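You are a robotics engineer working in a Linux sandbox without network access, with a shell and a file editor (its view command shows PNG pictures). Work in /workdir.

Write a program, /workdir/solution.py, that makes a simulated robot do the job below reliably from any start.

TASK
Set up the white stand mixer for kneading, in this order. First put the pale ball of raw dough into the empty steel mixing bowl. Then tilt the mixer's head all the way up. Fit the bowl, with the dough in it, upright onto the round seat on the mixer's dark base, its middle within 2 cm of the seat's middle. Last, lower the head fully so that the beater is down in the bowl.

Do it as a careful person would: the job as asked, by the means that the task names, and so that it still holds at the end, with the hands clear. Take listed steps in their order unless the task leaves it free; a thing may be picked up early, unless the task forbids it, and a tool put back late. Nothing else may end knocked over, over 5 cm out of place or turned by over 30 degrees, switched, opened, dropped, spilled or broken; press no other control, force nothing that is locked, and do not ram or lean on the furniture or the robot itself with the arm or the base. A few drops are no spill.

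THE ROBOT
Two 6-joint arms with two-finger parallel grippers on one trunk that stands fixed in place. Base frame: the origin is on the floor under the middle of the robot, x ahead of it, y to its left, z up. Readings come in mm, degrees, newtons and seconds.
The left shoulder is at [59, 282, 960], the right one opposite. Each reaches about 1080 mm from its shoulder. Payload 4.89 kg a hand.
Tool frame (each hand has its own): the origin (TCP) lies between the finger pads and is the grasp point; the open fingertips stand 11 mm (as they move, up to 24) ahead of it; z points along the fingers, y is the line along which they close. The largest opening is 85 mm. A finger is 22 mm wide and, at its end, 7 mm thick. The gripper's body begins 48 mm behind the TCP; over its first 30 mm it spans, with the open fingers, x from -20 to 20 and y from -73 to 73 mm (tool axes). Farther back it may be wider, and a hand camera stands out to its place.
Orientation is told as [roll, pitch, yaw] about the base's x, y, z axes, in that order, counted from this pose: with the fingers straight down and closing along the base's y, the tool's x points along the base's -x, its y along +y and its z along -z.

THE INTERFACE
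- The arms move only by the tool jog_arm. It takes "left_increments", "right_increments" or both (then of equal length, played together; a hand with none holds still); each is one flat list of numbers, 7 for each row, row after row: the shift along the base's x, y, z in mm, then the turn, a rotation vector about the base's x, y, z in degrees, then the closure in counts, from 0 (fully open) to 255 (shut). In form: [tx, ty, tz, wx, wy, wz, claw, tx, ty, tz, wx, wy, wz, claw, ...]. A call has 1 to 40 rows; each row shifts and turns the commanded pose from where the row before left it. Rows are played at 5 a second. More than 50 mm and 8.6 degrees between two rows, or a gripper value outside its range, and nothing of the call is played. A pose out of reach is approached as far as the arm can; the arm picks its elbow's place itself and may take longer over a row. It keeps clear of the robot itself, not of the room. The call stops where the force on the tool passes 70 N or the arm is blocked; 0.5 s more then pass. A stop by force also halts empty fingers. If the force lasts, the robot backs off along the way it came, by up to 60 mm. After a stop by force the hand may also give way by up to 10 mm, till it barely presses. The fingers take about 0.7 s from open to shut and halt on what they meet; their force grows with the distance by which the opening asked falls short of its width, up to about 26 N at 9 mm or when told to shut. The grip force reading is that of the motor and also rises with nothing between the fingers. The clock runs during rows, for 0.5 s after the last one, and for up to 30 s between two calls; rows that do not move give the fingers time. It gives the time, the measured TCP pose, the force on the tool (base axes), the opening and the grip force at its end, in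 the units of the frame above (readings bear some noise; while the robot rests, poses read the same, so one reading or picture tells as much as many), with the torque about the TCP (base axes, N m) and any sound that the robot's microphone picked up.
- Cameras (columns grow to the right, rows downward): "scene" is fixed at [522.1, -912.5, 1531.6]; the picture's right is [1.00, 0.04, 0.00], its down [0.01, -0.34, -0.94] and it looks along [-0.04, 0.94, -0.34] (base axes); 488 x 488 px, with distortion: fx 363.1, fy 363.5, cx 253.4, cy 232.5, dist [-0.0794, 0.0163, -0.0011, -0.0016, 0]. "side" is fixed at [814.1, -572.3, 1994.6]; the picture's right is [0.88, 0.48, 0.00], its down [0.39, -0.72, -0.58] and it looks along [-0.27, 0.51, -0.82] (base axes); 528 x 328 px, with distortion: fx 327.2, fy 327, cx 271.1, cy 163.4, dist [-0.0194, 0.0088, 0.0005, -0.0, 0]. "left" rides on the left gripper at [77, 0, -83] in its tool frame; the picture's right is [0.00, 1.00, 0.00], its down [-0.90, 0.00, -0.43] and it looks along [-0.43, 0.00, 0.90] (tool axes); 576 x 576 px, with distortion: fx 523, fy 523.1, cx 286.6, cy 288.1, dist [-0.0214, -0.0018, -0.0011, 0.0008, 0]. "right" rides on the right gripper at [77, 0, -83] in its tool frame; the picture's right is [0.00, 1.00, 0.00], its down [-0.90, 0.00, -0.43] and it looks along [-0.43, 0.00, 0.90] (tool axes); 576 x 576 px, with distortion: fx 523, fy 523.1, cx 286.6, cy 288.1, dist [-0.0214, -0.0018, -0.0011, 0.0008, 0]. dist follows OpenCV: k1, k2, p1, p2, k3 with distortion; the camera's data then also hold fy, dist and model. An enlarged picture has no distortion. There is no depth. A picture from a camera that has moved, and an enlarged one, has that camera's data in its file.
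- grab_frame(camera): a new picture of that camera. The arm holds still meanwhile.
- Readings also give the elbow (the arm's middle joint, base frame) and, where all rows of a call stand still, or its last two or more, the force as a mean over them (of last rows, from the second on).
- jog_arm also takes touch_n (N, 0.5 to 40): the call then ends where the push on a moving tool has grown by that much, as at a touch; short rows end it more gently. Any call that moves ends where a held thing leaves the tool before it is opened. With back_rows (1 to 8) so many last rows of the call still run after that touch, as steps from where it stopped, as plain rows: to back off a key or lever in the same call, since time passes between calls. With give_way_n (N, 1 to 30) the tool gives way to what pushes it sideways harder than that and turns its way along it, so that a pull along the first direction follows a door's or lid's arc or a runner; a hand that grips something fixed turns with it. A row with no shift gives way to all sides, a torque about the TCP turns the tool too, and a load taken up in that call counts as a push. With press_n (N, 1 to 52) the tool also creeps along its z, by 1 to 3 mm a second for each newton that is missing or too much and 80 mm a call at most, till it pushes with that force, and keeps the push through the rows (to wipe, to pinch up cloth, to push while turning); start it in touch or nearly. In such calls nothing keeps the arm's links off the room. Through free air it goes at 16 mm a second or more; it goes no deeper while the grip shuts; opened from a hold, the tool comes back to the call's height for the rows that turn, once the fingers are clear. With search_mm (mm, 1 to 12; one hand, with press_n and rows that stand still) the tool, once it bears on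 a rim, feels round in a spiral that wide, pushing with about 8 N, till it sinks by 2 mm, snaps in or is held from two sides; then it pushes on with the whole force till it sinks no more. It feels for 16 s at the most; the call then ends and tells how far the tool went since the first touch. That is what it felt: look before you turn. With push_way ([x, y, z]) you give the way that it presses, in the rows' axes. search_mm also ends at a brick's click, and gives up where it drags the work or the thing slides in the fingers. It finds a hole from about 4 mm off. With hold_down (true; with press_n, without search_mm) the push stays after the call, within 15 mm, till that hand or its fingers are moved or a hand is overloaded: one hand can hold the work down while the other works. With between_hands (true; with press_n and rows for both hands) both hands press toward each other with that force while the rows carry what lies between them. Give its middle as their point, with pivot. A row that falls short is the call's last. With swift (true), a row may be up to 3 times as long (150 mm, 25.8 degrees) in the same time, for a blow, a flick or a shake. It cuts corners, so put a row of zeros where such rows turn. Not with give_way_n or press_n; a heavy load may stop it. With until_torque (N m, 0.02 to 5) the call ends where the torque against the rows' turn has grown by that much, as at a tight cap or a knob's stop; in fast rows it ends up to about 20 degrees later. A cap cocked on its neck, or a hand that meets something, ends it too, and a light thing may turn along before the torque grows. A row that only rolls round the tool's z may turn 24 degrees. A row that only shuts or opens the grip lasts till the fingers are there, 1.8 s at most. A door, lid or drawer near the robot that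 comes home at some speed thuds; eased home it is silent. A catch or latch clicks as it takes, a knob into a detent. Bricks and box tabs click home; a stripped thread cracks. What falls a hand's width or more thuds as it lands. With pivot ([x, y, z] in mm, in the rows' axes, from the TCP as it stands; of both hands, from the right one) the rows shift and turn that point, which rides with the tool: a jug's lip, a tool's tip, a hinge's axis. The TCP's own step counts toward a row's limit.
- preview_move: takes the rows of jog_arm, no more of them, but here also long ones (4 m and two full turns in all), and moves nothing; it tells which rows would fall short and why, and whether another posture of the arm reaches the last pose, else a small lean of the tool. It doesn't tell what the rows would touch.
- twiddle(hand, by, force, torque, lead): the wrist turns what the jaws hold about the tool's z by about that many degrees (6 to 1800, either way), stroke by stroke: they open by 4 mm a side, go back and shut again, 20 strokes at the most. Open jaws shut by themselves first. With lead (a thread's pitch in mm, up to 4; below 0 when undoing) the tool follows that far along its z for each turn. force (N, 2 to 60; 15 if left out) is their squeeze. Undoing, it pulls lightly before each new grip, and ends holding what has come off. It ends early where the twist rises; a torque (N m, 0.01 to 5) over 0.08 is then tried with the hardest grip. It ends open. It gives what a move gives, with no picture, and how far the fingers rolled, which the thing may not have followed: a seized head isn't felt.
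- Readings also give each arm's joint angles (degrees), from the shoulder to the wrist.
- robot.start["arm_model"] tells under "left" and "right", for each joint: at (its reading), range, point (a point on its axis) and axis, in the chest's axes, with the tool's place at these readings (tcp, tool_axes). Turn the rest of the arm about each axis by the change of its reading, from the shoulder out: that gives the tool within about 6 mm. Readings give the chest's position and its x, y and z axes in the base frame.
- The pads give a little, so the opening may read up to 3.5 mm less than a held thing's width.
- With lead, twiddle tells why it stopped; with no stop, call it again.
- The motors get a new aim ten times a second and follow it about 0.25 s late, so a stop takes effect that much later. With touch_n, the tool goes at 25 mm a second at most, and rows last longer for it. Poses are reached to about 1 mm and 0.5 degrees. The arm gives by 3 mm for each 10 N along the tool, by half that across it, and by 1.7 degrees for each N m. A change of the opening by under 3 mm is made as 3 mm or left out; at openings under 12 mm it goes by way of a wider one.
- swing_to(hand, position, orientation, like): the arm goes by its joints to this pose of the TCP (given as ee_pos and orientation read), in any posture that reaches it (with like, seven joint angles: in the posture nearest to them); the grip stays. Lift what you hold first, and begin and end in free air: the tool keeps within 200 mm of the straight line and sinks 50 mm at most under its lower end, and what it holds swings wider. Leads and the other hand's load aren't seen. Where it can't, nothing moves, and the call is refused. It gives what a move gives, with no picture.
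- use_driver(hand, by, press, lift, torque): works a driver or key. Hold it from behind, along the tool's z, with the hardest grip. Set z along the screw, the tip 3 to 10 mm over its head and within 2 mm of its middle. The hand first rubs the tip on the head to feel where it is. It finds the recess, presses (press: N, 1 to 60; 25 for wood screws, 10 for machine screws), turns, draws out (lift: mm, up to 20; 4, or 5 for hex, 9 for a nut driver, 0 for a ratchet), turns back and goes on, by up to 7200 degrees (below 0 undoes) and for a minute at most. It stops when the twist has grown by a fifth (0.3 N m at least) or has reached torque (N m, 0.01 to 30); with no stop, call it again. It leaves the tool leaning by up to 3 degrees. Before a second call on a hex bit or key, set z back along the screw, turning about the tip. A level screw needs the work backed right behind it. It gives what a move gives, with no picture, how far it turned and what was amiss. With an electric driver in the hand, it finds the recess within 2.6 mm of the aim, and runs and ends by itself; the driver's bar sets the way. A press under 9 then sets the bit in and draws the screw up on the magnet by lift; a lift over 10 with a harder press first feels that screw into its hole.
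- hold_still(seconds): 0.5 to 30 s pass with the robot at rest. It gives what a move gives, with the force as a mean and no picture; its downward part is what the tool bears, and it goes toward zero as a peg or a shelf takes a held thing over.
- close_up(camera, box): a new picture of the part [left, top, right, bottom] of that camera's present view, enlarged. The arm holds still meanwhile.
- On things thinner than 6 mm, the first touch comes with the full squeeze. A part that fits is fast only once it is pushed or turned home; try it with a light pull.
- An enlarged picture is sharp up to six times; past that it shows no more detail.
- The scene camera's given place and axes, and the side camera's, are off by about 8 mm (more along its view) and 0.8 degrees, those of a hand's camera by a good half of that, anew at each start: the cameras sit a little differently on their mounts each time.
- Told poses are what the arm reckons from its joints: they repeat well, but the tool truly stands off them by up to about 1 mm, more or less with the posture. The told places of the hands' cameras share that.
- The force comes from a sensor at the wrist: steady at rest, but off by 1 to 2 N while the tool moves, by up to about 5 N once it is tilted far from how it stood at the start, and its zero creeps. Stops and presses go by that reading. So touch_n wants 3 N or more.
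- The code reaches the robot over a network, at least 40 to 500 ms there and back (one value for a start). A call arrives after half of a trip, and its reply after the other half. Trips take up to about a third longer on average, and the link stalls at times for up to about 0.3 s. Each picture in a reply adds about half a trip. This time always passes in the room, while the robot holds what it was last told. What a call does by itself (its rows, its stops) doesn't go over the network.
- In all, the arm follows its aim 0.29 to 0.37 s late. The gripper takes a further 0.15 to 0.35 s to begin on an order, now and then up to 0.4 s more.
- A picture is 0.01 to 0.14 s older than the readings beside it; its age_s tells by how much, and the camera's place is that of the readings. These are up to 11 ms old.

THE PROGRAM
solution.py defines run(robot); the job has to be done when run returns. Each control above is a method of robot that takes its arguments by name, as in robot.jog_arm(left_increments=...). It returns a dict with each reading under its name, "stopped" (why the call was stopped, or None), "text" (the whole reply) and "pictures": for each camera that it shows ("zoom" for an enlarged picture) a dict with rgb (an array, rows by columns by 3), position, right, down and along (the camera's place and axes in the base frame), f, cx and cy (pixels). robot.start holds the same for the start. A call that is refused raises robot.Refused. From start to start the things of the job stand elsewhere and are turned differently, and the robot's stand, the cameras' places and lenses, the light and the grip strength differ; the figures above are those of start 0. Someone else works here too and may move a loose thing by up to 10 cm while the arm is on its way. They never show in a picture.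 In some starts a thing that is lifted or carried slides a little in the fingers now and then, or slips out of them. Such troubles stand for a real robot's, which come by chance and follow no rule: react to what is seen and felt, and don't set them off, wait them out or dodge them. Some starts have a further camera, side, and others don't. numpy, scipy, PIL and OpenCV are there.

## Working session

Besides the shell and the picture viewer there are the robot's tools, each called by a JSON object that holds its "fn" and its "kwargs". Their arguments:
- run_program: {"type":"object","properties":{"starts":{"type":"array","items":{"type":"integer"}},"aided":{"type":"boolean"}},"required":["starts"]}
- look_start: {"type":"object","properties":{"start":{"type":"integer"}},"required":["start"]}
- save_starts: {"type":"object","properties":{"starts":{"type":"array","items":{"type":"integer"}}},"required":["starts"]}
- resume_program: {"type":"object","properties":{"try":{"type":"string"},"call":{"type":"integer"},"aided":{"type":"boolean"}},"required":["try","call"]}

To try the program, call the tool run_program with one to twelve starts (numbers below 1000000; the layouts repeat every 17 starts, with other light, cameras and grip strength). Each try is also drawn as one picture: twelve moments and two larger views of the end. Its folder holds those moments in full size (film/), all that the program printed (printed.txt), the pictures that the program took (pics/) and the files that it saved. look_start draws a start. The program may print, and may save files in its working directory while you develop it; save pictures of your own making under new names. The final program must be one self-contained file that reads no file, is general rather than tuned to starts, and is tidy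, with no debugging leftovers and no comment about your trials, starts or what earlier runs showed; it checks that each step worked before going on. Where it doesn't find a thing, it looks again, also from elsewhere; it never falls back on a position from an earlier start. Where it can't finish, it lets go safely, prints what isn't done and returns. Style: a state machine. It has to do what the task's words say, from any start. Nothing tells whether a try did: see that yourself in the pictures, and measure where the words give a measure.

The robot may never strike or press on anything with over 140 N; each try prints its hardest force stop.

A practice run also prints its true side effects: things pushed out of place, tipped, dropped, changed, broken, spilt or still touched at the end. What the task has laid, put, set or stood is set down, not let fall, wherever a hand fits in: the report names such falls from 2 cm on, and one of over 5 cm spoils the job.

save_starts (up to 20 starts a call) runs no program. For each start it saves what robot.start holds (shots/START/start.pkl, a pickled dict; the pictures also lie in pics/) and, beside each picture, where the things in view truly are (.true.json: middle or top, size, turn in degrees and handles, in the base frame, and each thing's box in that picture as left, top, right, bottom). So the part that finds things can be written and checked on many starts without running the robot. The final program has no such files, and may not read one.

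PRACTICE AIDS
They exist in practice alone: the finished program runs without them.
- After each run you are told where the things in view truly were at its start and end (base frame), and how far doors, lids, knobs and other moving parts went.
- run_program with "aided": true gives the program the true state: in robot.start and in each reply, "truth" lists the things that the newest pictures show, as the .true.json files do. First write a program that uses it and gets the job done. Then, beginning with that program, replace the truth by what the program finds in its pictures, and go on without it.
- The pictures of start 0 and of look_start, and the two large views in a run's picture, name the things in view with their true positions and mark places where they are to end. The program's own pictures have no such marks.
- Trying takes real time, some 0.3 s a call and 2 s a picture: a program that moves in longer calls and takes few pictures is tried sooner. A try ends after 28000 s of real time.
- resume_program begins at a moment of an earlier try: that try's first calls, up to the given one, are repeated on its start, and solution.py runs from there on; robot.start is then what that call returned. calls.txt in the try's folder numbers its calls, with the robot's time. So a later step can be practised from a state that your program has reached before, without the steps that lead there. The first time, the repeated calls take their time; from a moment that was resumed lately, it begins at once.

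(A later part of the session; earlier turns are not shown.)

```bash
cd /workdir; for s in 0 8 1 10; do echo == $s; grep -v "  tilt" runs/007_start$s/log.txt | cut -c1-520; done
```

```text
== 0
STATE survey 0.0
STATE put_dough 14.2
dough weight 4.4 21.1 10.8
STOP stopped in row 18 (right hand): the force on the tool changed by as much as was asked; the commanded pose now lies on the row's line, as far along as the tool got [626.2 219.9 977.7] [625.6 219.  972. ] [-0.7  0.1  0.6] 
dough down [626.2 219.9 977.7] [-0.7  0.1  0.6]
STATE raise_head 80.1
BarGrip(hand='right', flip=1, skew=0, pitch_down=10, pitch_up=-15)
STATE seat_bowl 202.3
RimGrip(hand='left', flip=1, around=120, lean=-15) Bowl(x=np.float64(631.1640091371203), y=np.float64(-109.25838374289586), z=np.float64(965.0), ear=np.float64(-60.0))
bowl weight 10.1 5.9 24.7 [1.07, 0.63, 0.05]
STOP stopped in row 5 (left hand): the force on the tool changed by as much as was asked; the commanded pose now lies on the row's line, as far along as the tool got [ 680.4  -24.6 1077.9] [ 680.2  -24.4 1046. ] [ 1.1 -0.9 -6.6] 
  set down [ 680.4  -24.6 1077.9] [ 1.1 -0.9 -6.6] [0.73, -0.38, 0.05] 4.3
  set down [ 680.4  -24.5 1078.2] [ 0.8  0.3 -6.7] [0.68, -0.33, 0.01] 4.3
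  set down [ 680.7  -24.4 1077.8] [ 0.5 -0.1 -3. ] [0.59, -0.4, 0.03] 4.3
  set down [ 680.5  -23.7 1077.6] [2.4 0.8 1.6] [0.53, -0.33, 0.08] 4.3
bowl off [ 5.3 -3.7  8. ]
STATE seat_bowl 275.1
RimGrip(hand='left', flip=-1, around=195, lean=-30) Bowl(x=np.float64(631.1640091371203), y=np.float64(-109.25838374289586), z=np.float64(973.0), ear=np.float64(-62.97841840882297))
bowl weight 10.8 7.1 26.2 [0.89, 0.55, 0.01]
STOP stopped in row 6 (left hand): the force on the tool changed by as much as was asked; the commanded pose now lies on the row's line, as far along as the tool got [ 564.8  -36.2 1084.5] [ 565.6  -36.5 1054. ] [-0.8 -0.6 -7.6] 
  set down [ 564.8  -36.2 1084.5] [-0.8 -0.6 -7.6] [0.77, 0.48, 0.0] 6.8
  set down [ 564.7  -37.  1084.4] [-1.2  0.4 -4.5] [0.5, 0.44, -0.05] 6.8
  set down [ 564.6  -36.6 1083.2] [-1.4  0.5 -3. ] [0.33, 0.48, -0.09] 6.8
  set down [ 564.4  -37.2 1081.4] [-1.9  0.6 -3.4] [0.3, 0.42, -0.13] 6.5
  set down [ 564.3  -36.7 1080.6] [-2.2  1.  -1.8] [0.22, 0.49, -0.15] 5.9
  set down [ 564.6  -36.6 1079.4] [-2.1  0.2 -0.9] [0.17, 0.53, -0.15] 5.9
  set down [ 564.3  -37.  1078.9] [-2.2  2.3  3.2] [0.02, 0.61, -0.14] 5.9
bowl off [9.6 1.7 8. ]
STATE seat_bowl 349.2
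RimGrip(hand='left', flip=1, around=180, lean=30) Bowl(x=np.float64(631.1640091371203), y=np.float64(-109.25838374289586), z=np.float64(973.0), ear=np.float64(-66.19405648154229))
bowl weight 9.3 11.2 26.1 [0.83, 0.61, -0.07]
STOP stopped in row 7 (left hand): the force on the tool changed by as much as was asked; the commanded pose now lies on the row's line, as far along as the tool got [ 591.4  -20.3 1077.2] [ 591.6  -19.6 1054. ] [ 1.8 -0.8 -4.8] 
  set down [ 591.4  -20.3 1077.2] [ 1.8 -0.8 -4.8] [0.59, 0.43, 0.0] 6.8
  set down [ 591.5  -19.8 1077.2] [-0.2  0.4 -2.4] [0.52, 0.59, -0.07] 7.1
  set down [ 591.6  -19.3 1076.8] [-1.   1.   0.2] [0.43, 0.58, -0.09] 7.1
  set down [ 591.6  -19.2 1076.8] [-2.2  3.2  4.9] [0.49, 0.59, -0.09] 7.1
bowl off [1.1 1.3 8. ]
STATE lower_head 412.4
BarGrip(hand='right', flip=1, skew=0, pitch_down=10, pitch_up=-15)
== 8
STATE survey 0.0
STATE put_dough 11.1
dough weight 4.1 18.5 7.4
dough down [625.8 211.5 974.3] [ 0.5 -1.2  0.6]
STATE raise_head 66.1
BarGrip(hand='left', flip=1, skew=65, pitch_down=10, pitch_up=-18)
STATE seat_bowl 155.1
RimGrip(hand='left', flip=1, around=225, lean=30) Bowl(x=np.float64(947.9714571077571), y=np.float64(91.96442337829419), z=np.float64(965.0), ear=np.float64(0.0))
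bowl weight 9.6 7.2 35.4 [-0.84, 0.67, -0.06]
STOP stopped in row 6 (left hand): the force on the tool changed by as much as was asked; the commanded pose now lies on the row's line, as far along as the tool got [ 876.4   23.2 1074.2] [ 878.7   22.7 1046. ] [-0.7  0.8 -7.3] 
  set down [ 876.4   23.2 1074.2] [-0.7  0.8 -7.3] [-0.79, 0.63, -0.02] 7.2
  set down [ 876.8   23.5 1074.2] [-1.   0.2 -5.9] [-0.77, 0.64, -0.01] 7.2
  set down [ 876.4   22.9 1073.8] [-1.7  0.1 -1.3] [-0.65, 0.56, -0.02] 7.2
  set down [ 875.9   23.  1073.6] [-2.7 -1.3  1.1] [-0.62, 0.51, -0.01] 7.2
bowl off [7.9 4.6 8. ]
STATE seat_bowl 218.1
RimGrip(hand='left', flip=-1, around=135, lean=-30) Bowl(x=np.float64(947.9714571077571), y=np.float64(91.96442337829419), z=np.float64(973.0), ear=np.float64(2.5791475002834177))
bowl weight 9.5 7.2 35.5 [0.48, 0.94, 0.05]
STOP stopped in row 7 (left hand): the force on the tool changed by as much as was asked; the commanded pose now lies on the row's line, as far along as the tool got [ 876.1  158.1 1075.9] [ 875.6  158.1 1054. ] [ 1.8  1.4 -7. ] 
  set down [ 876.1  158.1 1075.9] [ 1.8  1.4 -7. ] [0.4, 0.86, 0.07] 7.2
  set down [ 876.3  157.9 1076. ] [ 1.   2.1 -5. ] [0.38, 0.96, 0.06] 7.2
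  set down [ 876.3  158.3 1075.8] [-0.1  2.1 -1.1] [0.27, 0.94, 0.04] 7.2
  set down [ 875.9  158.2 1075.7] [-0.4  2.9  1.1] [0.31, 0.9, 0.07] 7.2
bowl off [ 1.6 -1.4  8. ]
STATE lower_head 275.1
BarGrip(hand='left', flip=1, skew=78, pitch_down=0, pitch_up=-18)
STOP the hand fell short of its aim [ 896.6  181.6 1199.8] [ 899.7  180.7 1189.5] [1.5 1.4 0.2] time: 353.9
left_ee_pos: [896.6, 181.6, 1199.8]
left_orientation: [90.6, -0.3, -94.0]
left_ft_force: [1.5, 1.4, 0.2]
left_mean force: [1.55, 1.2, 0.99]
left_ft_torque: [0.03, 0.07, -0.16]
left_finger_gap: 50.8
left_grip_force: 0.0
left_joint angles: [8.2, 40.5, 0.0, 77.7, 208.8, 94.2, -89.7]
left_elbow: [331.9, 374.2, 1283.0]
right_ee_pos: [456.3, -528.6, 1394.8]
right_orientation: [26.3, -18.5, 15.0]
right_ft_force:
STOP the hand fell short of its aim [ 809.3  187.6 1189.5] [ 806.8  187.9 1198.9] [1.1 1.3 0.9] time: 356.4
left_ee_pos: [809.3, 187.6, 1189.5]
left_orientation: [90.1, -0.2, -94.1]
left_ft_force: [1.1, 1.3, 0.9]
left_ft_torque: [0.03, 0.16, -0.15]
left_finger_gap: 50.8
left_grip_force: 0.1
left_joint angles: [8.9, 31.3, 0.0, 95.3, 216.7, 94.8, -89.8]
left_elbow: [277.0, 379.0, 1323.1]
right_ee_pos: [456.3, -528.6, 1394.8]
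right_orientation: [26.3, -18.5, 15.0]
right_ft_force: [0.0, -0.3, -0.8]
right_ft_torque:
== 1
STATE survey 0.0
STATE put_dough 11.2
dough weight 4.8 20.3 9.8
dough down [631.9  60.9 974.1] [-0.5 -0.7  2.6]
STATE raise_head 64.9
BarGrip(hand='right', flip=1, skew=-65, pitch_down=0, pitch_up=0)
STATE seat_bowl 155.1
RimGrip(hand='right', flip=1, around=195, lean=30) Bowl(x=np.float64(945.741616257104), y=np.float64(-262.83599086287984), z=np.float64(965.0), ear=np.float64(0.0))
bowl weight 10.4 7.5 24.9 [-0.13, 1.03, -0.11]
STOP stopped in row 3 (right hand): the force on the tool changed by as much as was asked; the commanded pose now lies on the row's line, as far along as the tool got [ 849.7 -288.9 1088.5] [ 851.1 -288.2 1046. ] [ 0.5 -1.6 -9.2] 
  set down [ 849.7 -288.9 1088.5] [ 0.5 -1.6 -9.2] [0.0, 0.97, -0.02] 6.7
  set down [ 850.4 -288.1 1087.7] [ 1.  -1.2 -9. ] [-0.02, 0.95, -0.04] 6.7
  set down [ 850.8 -288.2 1086.9] [ 1.  -0.7 -7.5] [0.01, 0.92, -0.06] 6.7
  set down [ 850.8 -287.8 1085.6] [ 0.1 -1.1 -5.8] [0.15, 0.74, 0.02] 6.4
  set down [ 850.8 -288.  1084.7] [-0.5 -1.1 -3.6] [0.25, 0.62, 0.04] 6.1
  set down [ 850.3 -288.  1083.6] [-0.2 -0.7 -2.6] [0.23, 0.68, -0.03] 6.1
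  set down [ 850.7 -287.5 1082.5] [-0.6 -1.6 -2.3] [0.32, 0.53, 0.02] 6.1
  set down [ 849.8 -287.5 1081.7] [-1.2 -2.6  0.5] [0.48, 0.51, 0.01] 5.5
  set down [ 850.  -287.4 1080.5] [-1.  -2.2  0.1] [0.39, 0.38, -0.02] 5.5
  set down [ 850.1 -287.5 1079.8] [-1.1 -3.1  3.9] [0.46, 0.45, -0.03] 5.5
bowl off [ 2.7 -4.1  8. ]
STATE lower_head 227.8
BarGrip(hand='right', flip=1, skew=-65, pitch_down=0, pitch_up=0)
== 10
STATE survey 0.0
STATE put_dough 11.3
dough weight 4.6 19.2 10.9
STOP stopped in row 18 (right hand): the force on the tool changed by as much as was asked; the commanded pose now lies on the row's line, as far along as the tool got [627.2 176.6 975.1] [627.4 176.4 972. ] [0.1 0.9 1. ] 
dough down [627.2 176.6 975.1] [0.1 0.9 1. ]
STATE raise_head 67.8
BarGrip(hand='right', flip=1, skew=0, pitch_down=10, pitch_up=-35)
STOP the hand fell short of its aim [ 891.4 -116.1 1410.5] [ 895.1 -116.6 1404.7] [-3.9 -0.3  3.1] time: 141.7
left_ee_pos: [441.1, 520.0, 1386.0]
left_orientation: [-34.3, -10.1, -16.5]
left_ft_force: [-0.2, 0.8, 0.6]
left_mean force: [-0.01, 0.69, 0.51]
left_ft_torque: [-0.02, -0.11, 0.02]
left_finger_gap: 85.2
left_grip_force: 0.0
left_joint angles: [-49.1, 6.0, 0.0, 44.5, 21.5, 68.6, -74.3]
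left_elbow: [94.9, 449.0, 1382.8]
right_ee_pos: [891.4, -116.1, 1410.5]
right_orientation: [75.5, 1.3, -87.8]
right_ft_fo
STOP the hand fell short of its aim [ 808.2 -119.2 1427.2] [ 804.4 -120.  1433. ] [-1.7  0.3  0.6] time: 144.2
left_ee_pos: [441.3, 520.0, 1385.9]
left_orientation: [-34.3, -10.1, -16.5]
left_ft_force: [-0.1, 0.7, 0.6]
left_ft_torque: [-0.02, -0.09, 0.02]
left_finger_gap: 85.2
left_grip_force: 0.1
left_joint angles: [-49.1, 6.0, 0.0, 44.5, 21.5, 68.6, -74.3]
left_elbow: [94.9, 449.0, 1382.8]
right_ee_pos: [808.2, -119.2, 1427.2]
right_orientation: [75.0, 0.1, -87.3]
right_ft_force: [-1.7, 0.3, 0.6]
right_ft_torque
```

```bash
cd /workdir; for s in 0 8 1; do echo == $s; grep "  tilt" runs/007_start$s/log.txt | tail -14; done; echo == 10; grep "  tilt" runs/007_start10/log.txt | tail -32
```

```text
== 0
  tilt 3.9 push 3.4 out -0.5 side 0.3 gap 10.8
  tilt 3.5 push 3.6 out 0.5 side 0.5 gap 10.8
  tilt 3.1 push 4.3 out 1.4 side 0.8 gap 10.8
  tilt 2.6 push 3.6 out -1.1 side -2.4 gap 10.8
  tilt 2.1 push 4.6 out -0.3 side 0.2 gap 10.8
  tilt 1.8 push 5.5 out 0.5 side 0.0 gap 10.8
  tilt 1.3 push 5.5 out 0.1 side -0.5 gap 10.8
  tilt 0.9 push 6.1 out -0.1 side -0.2 gap 10.8
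  tilt 0.6 push 8.3 out -1.6 side -0.2 gap 10.8
  tilt 0.2 push 11.2 out -1.2 side -0.7 gap 10.8
  tilt 0.1 push 13.9 out 0.4 side -0.9 gap 10.8
  tilt 0.1 push 21.0 out -2.4 side -0.8 gap 10.8
  tilt 0.1 push 28.6 out -2.3 side -1.2 gap 10.8
  tilt 0.0 push 33.2 out -2.6 side -1.4 gap 10.8
== 8
  tilt 2.8 push 12.0 out -0.4 side -0.5 gap 11.2
  tilt 2.3 push 13.0 out 0.1 side -0.3 gap 10.8
  tilt 2.0 push 12.9 out -2.0 side 0.4 gap 10.8
  tilt 1.6 push 13.3 out 0.3 side -1.1 gap 10.8
  tilt 1.2 push 13.7 out -0.4 side -1.4 gap 10.8
  tilt 0.8 push 14.4 out -2.8 side -0.7 gap 10.8
  tilt 0.5 push 16.0 out 0.3 side -2.0 gap 10.8
  tilt 0.3 push 18.2 out -1.2 side -2.7 gap 10.8
  tilt 0.1 push 19.4 out -1.0 side 0.5 gap 10.8
  tilt -0.2 push 24.1 out -1.5 side -3.6 gap 10.8
  tilt -0.2 push 27.0 out 0.1 side -2.0 gap 10.8
  tilt -0.2 push 32.9 out -1.2 side -2.7 gap 11.2
  tilt -0.2 push 36.9 out -0.9 side -3.7 gap 11.2
  tilt -0.2 push 43.0 out -0.4 side -5.5 gap 11.2
== 1
  tilt 3.0 push 4.0 out -0.3 side -0.0 gap 10.7
  tilt 2.6 push 5.4 out 0.6 side 0.6 gap 10.7
  tilt 2.1 push 6.0 out -0.0 side 0.8 gap 10.7
  tilt 1.8 push 7.2 out -0.3 side -0.3 gap 10.7
  tilt 1.6 push 8.0 out -0.5 side -0.1 gap 10.7
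  tilt 1.1 push 8.9 out 0.6 side 0.1 gap 10.7
  tilt 0.7 push 10.2 out 0.7 side -0.2 gap 10.7
  tilt 0.4 push 12.2 out -0.6 side 2.3 gap 10.7
  tilt 0.1 push 14.1 out 0.9 side 0.7 gap 10.7
  tilt -0.1 push 18.0 out 0.8 side 4.1 gap 10.7
  tilt -0.1 push 22.4 out 0.2 side 2.4 gap 10.7
  tilt -0.1 push 27.9 out 1.3 side 4.2 gap 11.3
  tilt -0.1 push 31.9 out 0.7 side 3.5 gap 11.3
  tilt -0.1 push 37.2 out 0.5 side 3.4 gap 11.3
== 10
  tilt 6.7 push 7.1 out -4.7 side -0.7 gap 10.8
  tilt 8.4 push 7.2 out -1.6 side -0.6 gap 10.8
  tilt 10.1 push 7.4 out -1.2 side -0.4 gap 10.8
  tilt 11.7 push 7.5 out -0.8 side 2.1 gap 10.8
  tilt 13.4 push 7.2 out -1.4 side -0.5 gap 10.8
  tilt 15.1 push 7.5 out -1.4 side -0.5 gap 10.8
  tilt 16.9 push 7.2 out 0.4 side 2.1 gap 10.8
  tilt 18.5 push 7.2 out -1.1 side 0.1 gap 10.8
  tilt 20.2 push 7.5 out -0.2 side -0.4 gap 10.8
  tilt 21.8 push 7.4 out 0.3 side -0.3 gap 10.8
  tilt 23.6 push 6.8 out -1.5 side -0.7 gap 10.8
  tilt 24.1 push 23.0 out 3.2 side 1.1 gap 10.8
  tilt 26.2 push 22.0 out 3.4 side 0.8 gap 10.8
  tilt 28.3 push 21.9 out 3.4 side 0.8 gap 10.8
  tilt 29.9 push 22.2 out 3.7 side 0.4 gap 10.8
  tilt 31.7 push 24.3 out 2.6 side -1.7 gap 10.8
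  tilt 33.7 push 22.5 out 2.0 side 0.8 gap 10.8
  tilt 35.6 push 22.1 out 2.2 side 0.7 gap 10.8
  tilt 37.6 push 20.5 out 0.5 side 0.3 gap 10.8
  tilt 39.3 push 21.1 out 1.9 side 0.7 gap 10.8
  tilt 41.2 push 20.0 out -0.1 side 2.7 gap 10.8
  tilt 43.3 push 19.0 out 0.9 side 2.8 gap 10.8
  tilt 45.3 push 15.7 out 1.1 side 0.8 gap 10.8
  tilt 45.8 push 12.9 out -0.4 side 0.7 gap 10.8
  tilt 46.5 push 15.9 out 0.8 side 0.2 gap 10.8
  tilt 46.9 push 16.1 out 1.6 side 2.1 gap 10.8
  tilt 47.5 push 14.8 out 0.3 side 0.4 gap 10.8
  tilt 48.0 push 14.8 out 1.3 side 2.5 gap 10.8
  tilt 48.5 push 14.1 out 1.0 side 0.3 gap 10.8
  tilt 49.0 push 15.8 out 0.8 side 2.4 gap 10.8
  tilt 49.2 push 22.5 out 0.4 side 1.0 gap 10.8
  tilt 49.2 push 30.9 out 0.2 side 2.0 gap 10.8
```

View /workdir/runs/007_start0/film.png

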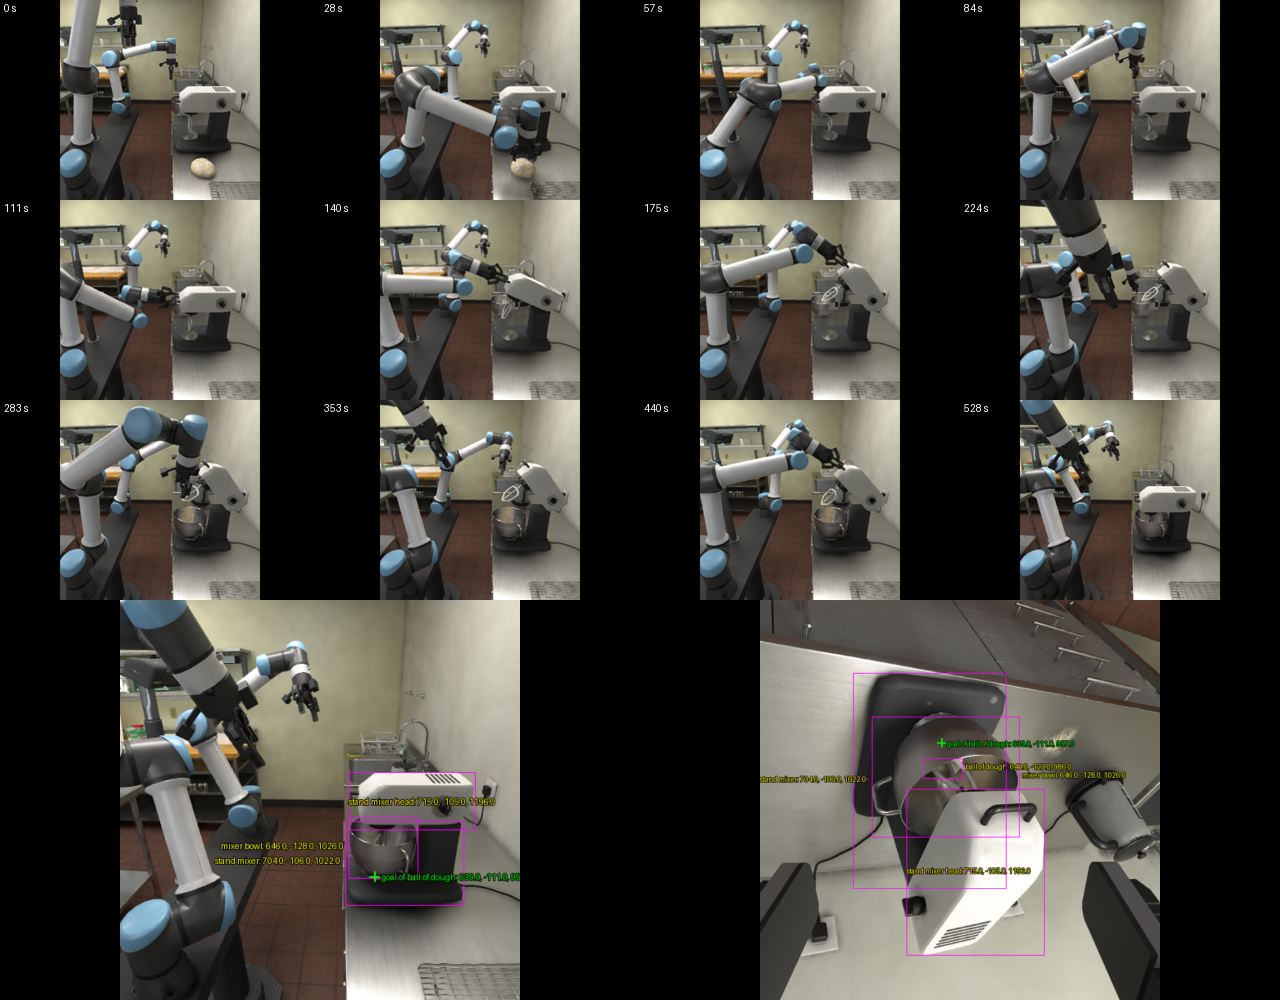

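```bash
cd /workdir; ls -la --time-style=full-iso runs/007_start*/{log.txt,v01.pkl,film.png,solution.py} | awk '{print $7,$9}'; ls runs/007_start0/*.pkl | wc -l; python - <<'E'
import pickle,glob
for f in sorted(glob.glob('/workdir/runs/007_start1/v*.pkl')):
    p=pickle.load(open(f,'rb')); print(p['n'],p['hand'],p['by'],[round(x) for x in p['position']],p['fresh'][:9])
print(p.keys())
for k,v in p['truth'].items(): print(k,v)
E
```

```text
00:00:00.000000000 runs/007_start0/film.png
18:52:44.656359068 runs/007_start0/log.txt
18:35:27.835758216 runs/007_start0/solution.py
18:35:32.289794102 runs/007_start0/v01.pkl
00:00:00.000000000 runs/007_start1/film.png
18:50:44.595314693 runs/007_start1/log.txt
18:35:27.586678788 runs/007_start1/solution.py
18:35:31.951454210 runs/007_start1/v01.pkl
00:00:00.000000000 runs/007_start10/film.png
18:43:31.999728767 runs/007_start10/log.txt
18:35:28.182182474 runs/007_start10/solution.py
18:35:33.352289882 runs/007_start10/v01.pkl
00:00:00.000000000 runs/007_start8/film.png
18:52:25.173052822 runs/007_start8/log.txt
18:35:28.315237329 runs/007_start8/solution.py
18:35:32.236728064 runs/007_start8/v01.pkl
40
1 left ['_run_code', '<module>', 'run', 'survey'] [400, 301, 1530] ['ball of dough', 'mixer bowl', 'stand mixer head', 'mixer bowl', 'stand mixer']
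2 left ['_run_code', '<module>', 'run', 'survey'] [400, 330, 1540] ['ball of dough', 'mixer bowl', 'stand mixer head', 'mixer bowl', 'stand mixer']
3 right ['_run_code', '<module>', 'run', 'survey'] [400, -299, 1531] ['ball of dough', 'mixer bowl', 'stand mixer head', 'mixer bowl', 'stand mixer']
4 right ['_run_code', '<module>', 'run', 'survey'] [399, -329, 1541] ['ball of dough', 'mixer bowl', 'stand mixer head', 'mixer bowl', 'stand mixer']
5 right ['<module>', 'run', 'put_dough', 'pick_dough'] [718, -517, 1162] ['ball of dough', 'mixer bowl', 'stand mixer head', 'mixer bowl', 'stand mixer', 'stand mixer beater', 'sourdough loaf', 'cooling rack']
6 left ['_run_code', '<module>', 'run', 'put_dough'] [371, 591, 1440] ['ball of dough', 'mixer bowl', 'stand mixer head', 'mixer bowl', 'stand mixer', 'kettle switch', 'kettle lid', 'kettle', 'stand mixer speed dial']
7 right ['run', 'put_dough', 'look_at_bowl', 'view'] [484, -184, 1358] ['ball of dough', 'mixer bowl', 'stand mixer head', 'mixer bowl', 'stand mixer']
8 left ['run', 'put_dough', 'look_at_bowl', 'view'] [576, 192, 1371] ['ball of dough', 'mixer bowl', 'stand mixer head', 'mixer bowl', 'stand mixer', 'kettle lid', 'kettle switch', 'kettle']
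9 left ['run', 'raise_head', 'look_at_mixer', 'view'] [590, 129, 1436] ['ball of dough', 'mixer bowl', 'stand mixer head', 'mixer bowl', 'stand mixer', 'stand mixer speed dial', 'kettle lid']
10 right ['run', 'raise_head', 'look_at_mixer', 'view'] [532, -519, 1436] ['ball of dough', 'mixer bowl', 'stand mixer head', 'mixer bowl', 'stand mixer', 'stand mixer speed dial', 'kettle lid']
11 right ['<module>', 'run', 'raise_head', 'swing_head'] [716, -352, 1198] ['ball of dough', 'mixer bowl', 'stand mixer head', 'mixer bowl', 'stand mixer', 'stand mixer beater', 'stand mixer plug', 'stand mixer speed dial', 'stand mixer cord']
12 right ['run', 'raise_head', 'look_at_mixer', 'view'] [531, -519, 1496] ['ball of dough', 'mixer bowl', 'stand mixer head', 'mixer bowl', 'stand mixer', 'stand mixer beater']
13 left ['run', 'raise_head', 'look_at_mixer', 'view'] [551, 167, 1402] ['ball of dough', 'mixer bowl', 'stand mixer head', 'mixer bowl', 'stand mixer', 'kettle lid', 'stand mixer beater', 'stand mixer speed dial']
14 left ['run', 'seat_bowl', 'look_at_bowl', 'view'] [576, 192, 1372] ['ball of dough', 'mixer bowl', 'stand mixer head', 'mixer bowl', 'stand mixer', 'kettle lid', 'kettle switch', 'kettle', 'stand mixer beater']
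15 right ['run', 'seat_bowl', 'look_at_bowl', 'view'] [482, -184, 1358] ['ball of dough', 'mixer bowl', 'stand mixer head', 'mixer bowl', 'stand mixer', 'kettle lid', 'kettle switch', 'kettle', 'stand mixer beater']
16 right ['<module>', 'run', 'seat_bowl', 'carry_bowl'] [515, 47, 1216] ['ball of dough', 'mixer bowl', 'stand mixer head', 'mixer bowl', 'stand mixer', 'kettle switch', 'kettle', 'kettle lid']
17 left ['<module>', 'run', 'seat_bowl', 'carry_bowl'] [370, 590, 1440] ['ball of dough', 'mixer bowl', 'stand mixer head', 'mixer bowl', 'stand mixer', 'kettle switch', 'kettle', 'kettle lid']
18 left ['<module>', 'run', 'seat_bowl', 'carry_bowl'] [370, 590, 1440] ['ball of dough', 'mixer bowl', 'stand mixer head', 'mixer bowl', 'stand mixer', 'kettle switch', 'kettle']
19 left ['<module>', 'run', 'seat_bowl', 'carry_bowl'] [370, 590, 1440] ['ball of dough', 'mixer bowl', 'stand mixer head', 'mixer bowl', 'stand mixer', 'stand mixer beater', 'stand mixer cord', 'stand mixer plug', 'stand mixer speed dial']
20 right ['run', 'seat_bowl', 'look_at_mixer', 'view'] [532, -521, 1495] ['ball of dough', 'mixer bowl', 'stand mixer head', 'mixer bowl', 'stand mixer', 'stand mixer beater']
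21 left ['run', 'seat_bowl', 'look_at_mixer', 'view'] [550, 167, 1403] ['ball of dough', 'mixer bowl', 'stand mixer head', 'mixer bowl', 'stand mixer', 'kettle lid', 'stand mixer beater', 'stand mixer speed dial']
22 right ['<module>', 'run', 'lower_head', 'swing_head'] [722, -199, 1414] ['ball of dough', 'mixer bowl', 'stand mixer head', 'mixer bowl', 'stand mixer', 'stand mixer beater', 'stand mixer speed dial']
23 right ['run', 'lower_head', 'look_at_mixer', 'view'] [531, -519, 1437] ['ball of dough', 'mixer bowl', 'stand mixer head', 'mixer bowl', 'stand mixer']
24 left ['run', 'lower_head', 'look_at_mixer', 'view'] [588, 130, 1437] ['ball of dough', 'mixer bowl', 'stand mixer head', 'mixer bowl', 'stand mixer', 'stand mixer speed dial', 'kettle lid']
dict_keys(['position', 'right', 'down', 'along', 'f', 'cx', 'cy', 'fy', 'dist', 'model', 'age_s', 'rgb', 'hand', 'truth', 'fresh', 'readings', 'n', 'by'])
ball of dough {'name': 'ball of dough', 'centre': [956.0, -251.0, 984.0], 'corners': [[902.0, -208.0, 984.0], [892.0, -272.0, 975.0], [1006.0, -296.0, 992.0], [1008.0, -219.0, 994.0]], 'top_z': 1024.0}
mixer bowl_top {'name': 'mixer bowl', 'top': [943.0, -258.0, 957.0], 'size': [66.0, 66.0], 'yaw': 1.0}
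stand mixer head {'name': 'stand mixer head', 'centre': [949.0, -179.0, 1197.0], 'handles': [[943.0, -355.0, 1200.0]], 'moves': 'turns', 'axis': [-1.0, 0.04, 0.0], 'pivot': [954.0, -55.0, 1142.0], 'now': 0.4, 'shut_open': [0.0, 50.0]}
mixer bowl {'name': 'mixer bowl', 'centre': [961.0, -258.0, 1026.0], 'size': [237.0, 200.0, 150.0], 'yaw': 1.0, 'tilt': 0, 'foot_top_z': [951.0, 1101.0], 'handles': [[1073.0, -255.0, 1051.0]]}
stand mixer {'name': 'stand mixer', 'centre': [949.0, -190.0, 1022.0], 'size': [254.0, 350.0, 224.0], 'yaw': -2.0, 'tilt': 0, 'foot_top_z': [910.0, 1134.0]}
kettle lid {'name': 'kettle lid', 'centre': [819.0, 385.0, 1125.0], 'handles': [[818.0, 401.0, 1148.0]], 'moves': 'turns', 'axis': [1.0, 0.0, 0.0], 'pivot': [818.0, 326.0, 1125.0], 'now': -0.0, 'shut_open': [0.0, 82.0]}
kettle switch {'name': 'kettle switch', 'centre': [721.0, 333.0, 948.0], 'handles': [[717.0, 330.0, 952.0]], 'moves': 'turns', 'axis': [0.5, -0.87, 0.0], 'pivot': [755.0, 352.0, 948.0], 'now': 0.0, 'shut_open': [0.0, 14.0]}
kettle {'name': 'kettle', 'centre': [818.0, 357.0, 1024.0], 'size': [219.0, 156.0, 196.0], 'yaw': -90.0, 'tilt': 0, 'foot_top_z': [926.0, 1122.0], 'handles': [[818.0, 263.0, 1039.0]]}
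kettle base {'name': 'kettle base', 'centre': [818.0, 388.0, 921.0], 'size': [179.0, 179.0, 23.0], 'yaw': -90.0, 'tilt': 0, 'foot_top_z': [910.0, 933.0]}
stand mixer beater {'name': 'stand mixer beater', 'centre': [946.0, -264.0, 1234.0], 'moves': 'turns', 'axis': [0.03, 0.77, 0.64], 'pivot': [948.0, -221.0, 1271.0], 'now': 0.0, 'shut_open': [0.0, 180.0]}
sourdough loaf {'name': 'sourdough loaf', 'centre': [818.0, -731.0, 962.0], 'corners': [[874.0, -672.0, 947.0], [754.0, -678.0, 947.0], [764.0, -787.0, 942.0], [884.0, -780.0, 945.0]], 'top_z': 1012.0}
cooling rack {'name': 'cooling rack', 'centre': [818.0, -730.0, 919.0], 'size': [400.0, 260.0, 18.0], 'yaw': -90.0, 'tilt': 0, 'foot_top_z': [910.0, 928.0]}
stand mixer speed dial {'name': 'stand mixer speed dial', 'centre': [1025.0, -107.0, 1198.0], 'handles': [[1024.0, -107.0, 1198.0]], 'moves': 'turns', 'axis': [-1.0, 0.04, 0.0], 'pivot': [1014.0, -107.0, 1198.0], 'now': 0.0, 'shut_open': [0.0, 120.0]}
stand mixer plug {'name': 'stand mixer plug', 'centre': [1138.0, -380.0, 1080.0], 'size': [36.0, 40.0, 43.0], 'yaw': -90.0, 'tilt': 90, 'foot_top_z': [1060.0, 1100.0]}
stand mixer cord {'name': 'stand mixer cord', 'centre': [1060.0, -188.0, 986.0], 'corners': [[1001.0, -33.0, 948.0], [956.0, -20.0, 940.0], [1127.0, -380.0, 1050.0], [1127.0, -380.0, 1050.0]], 'top_z': 1050.0}
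```

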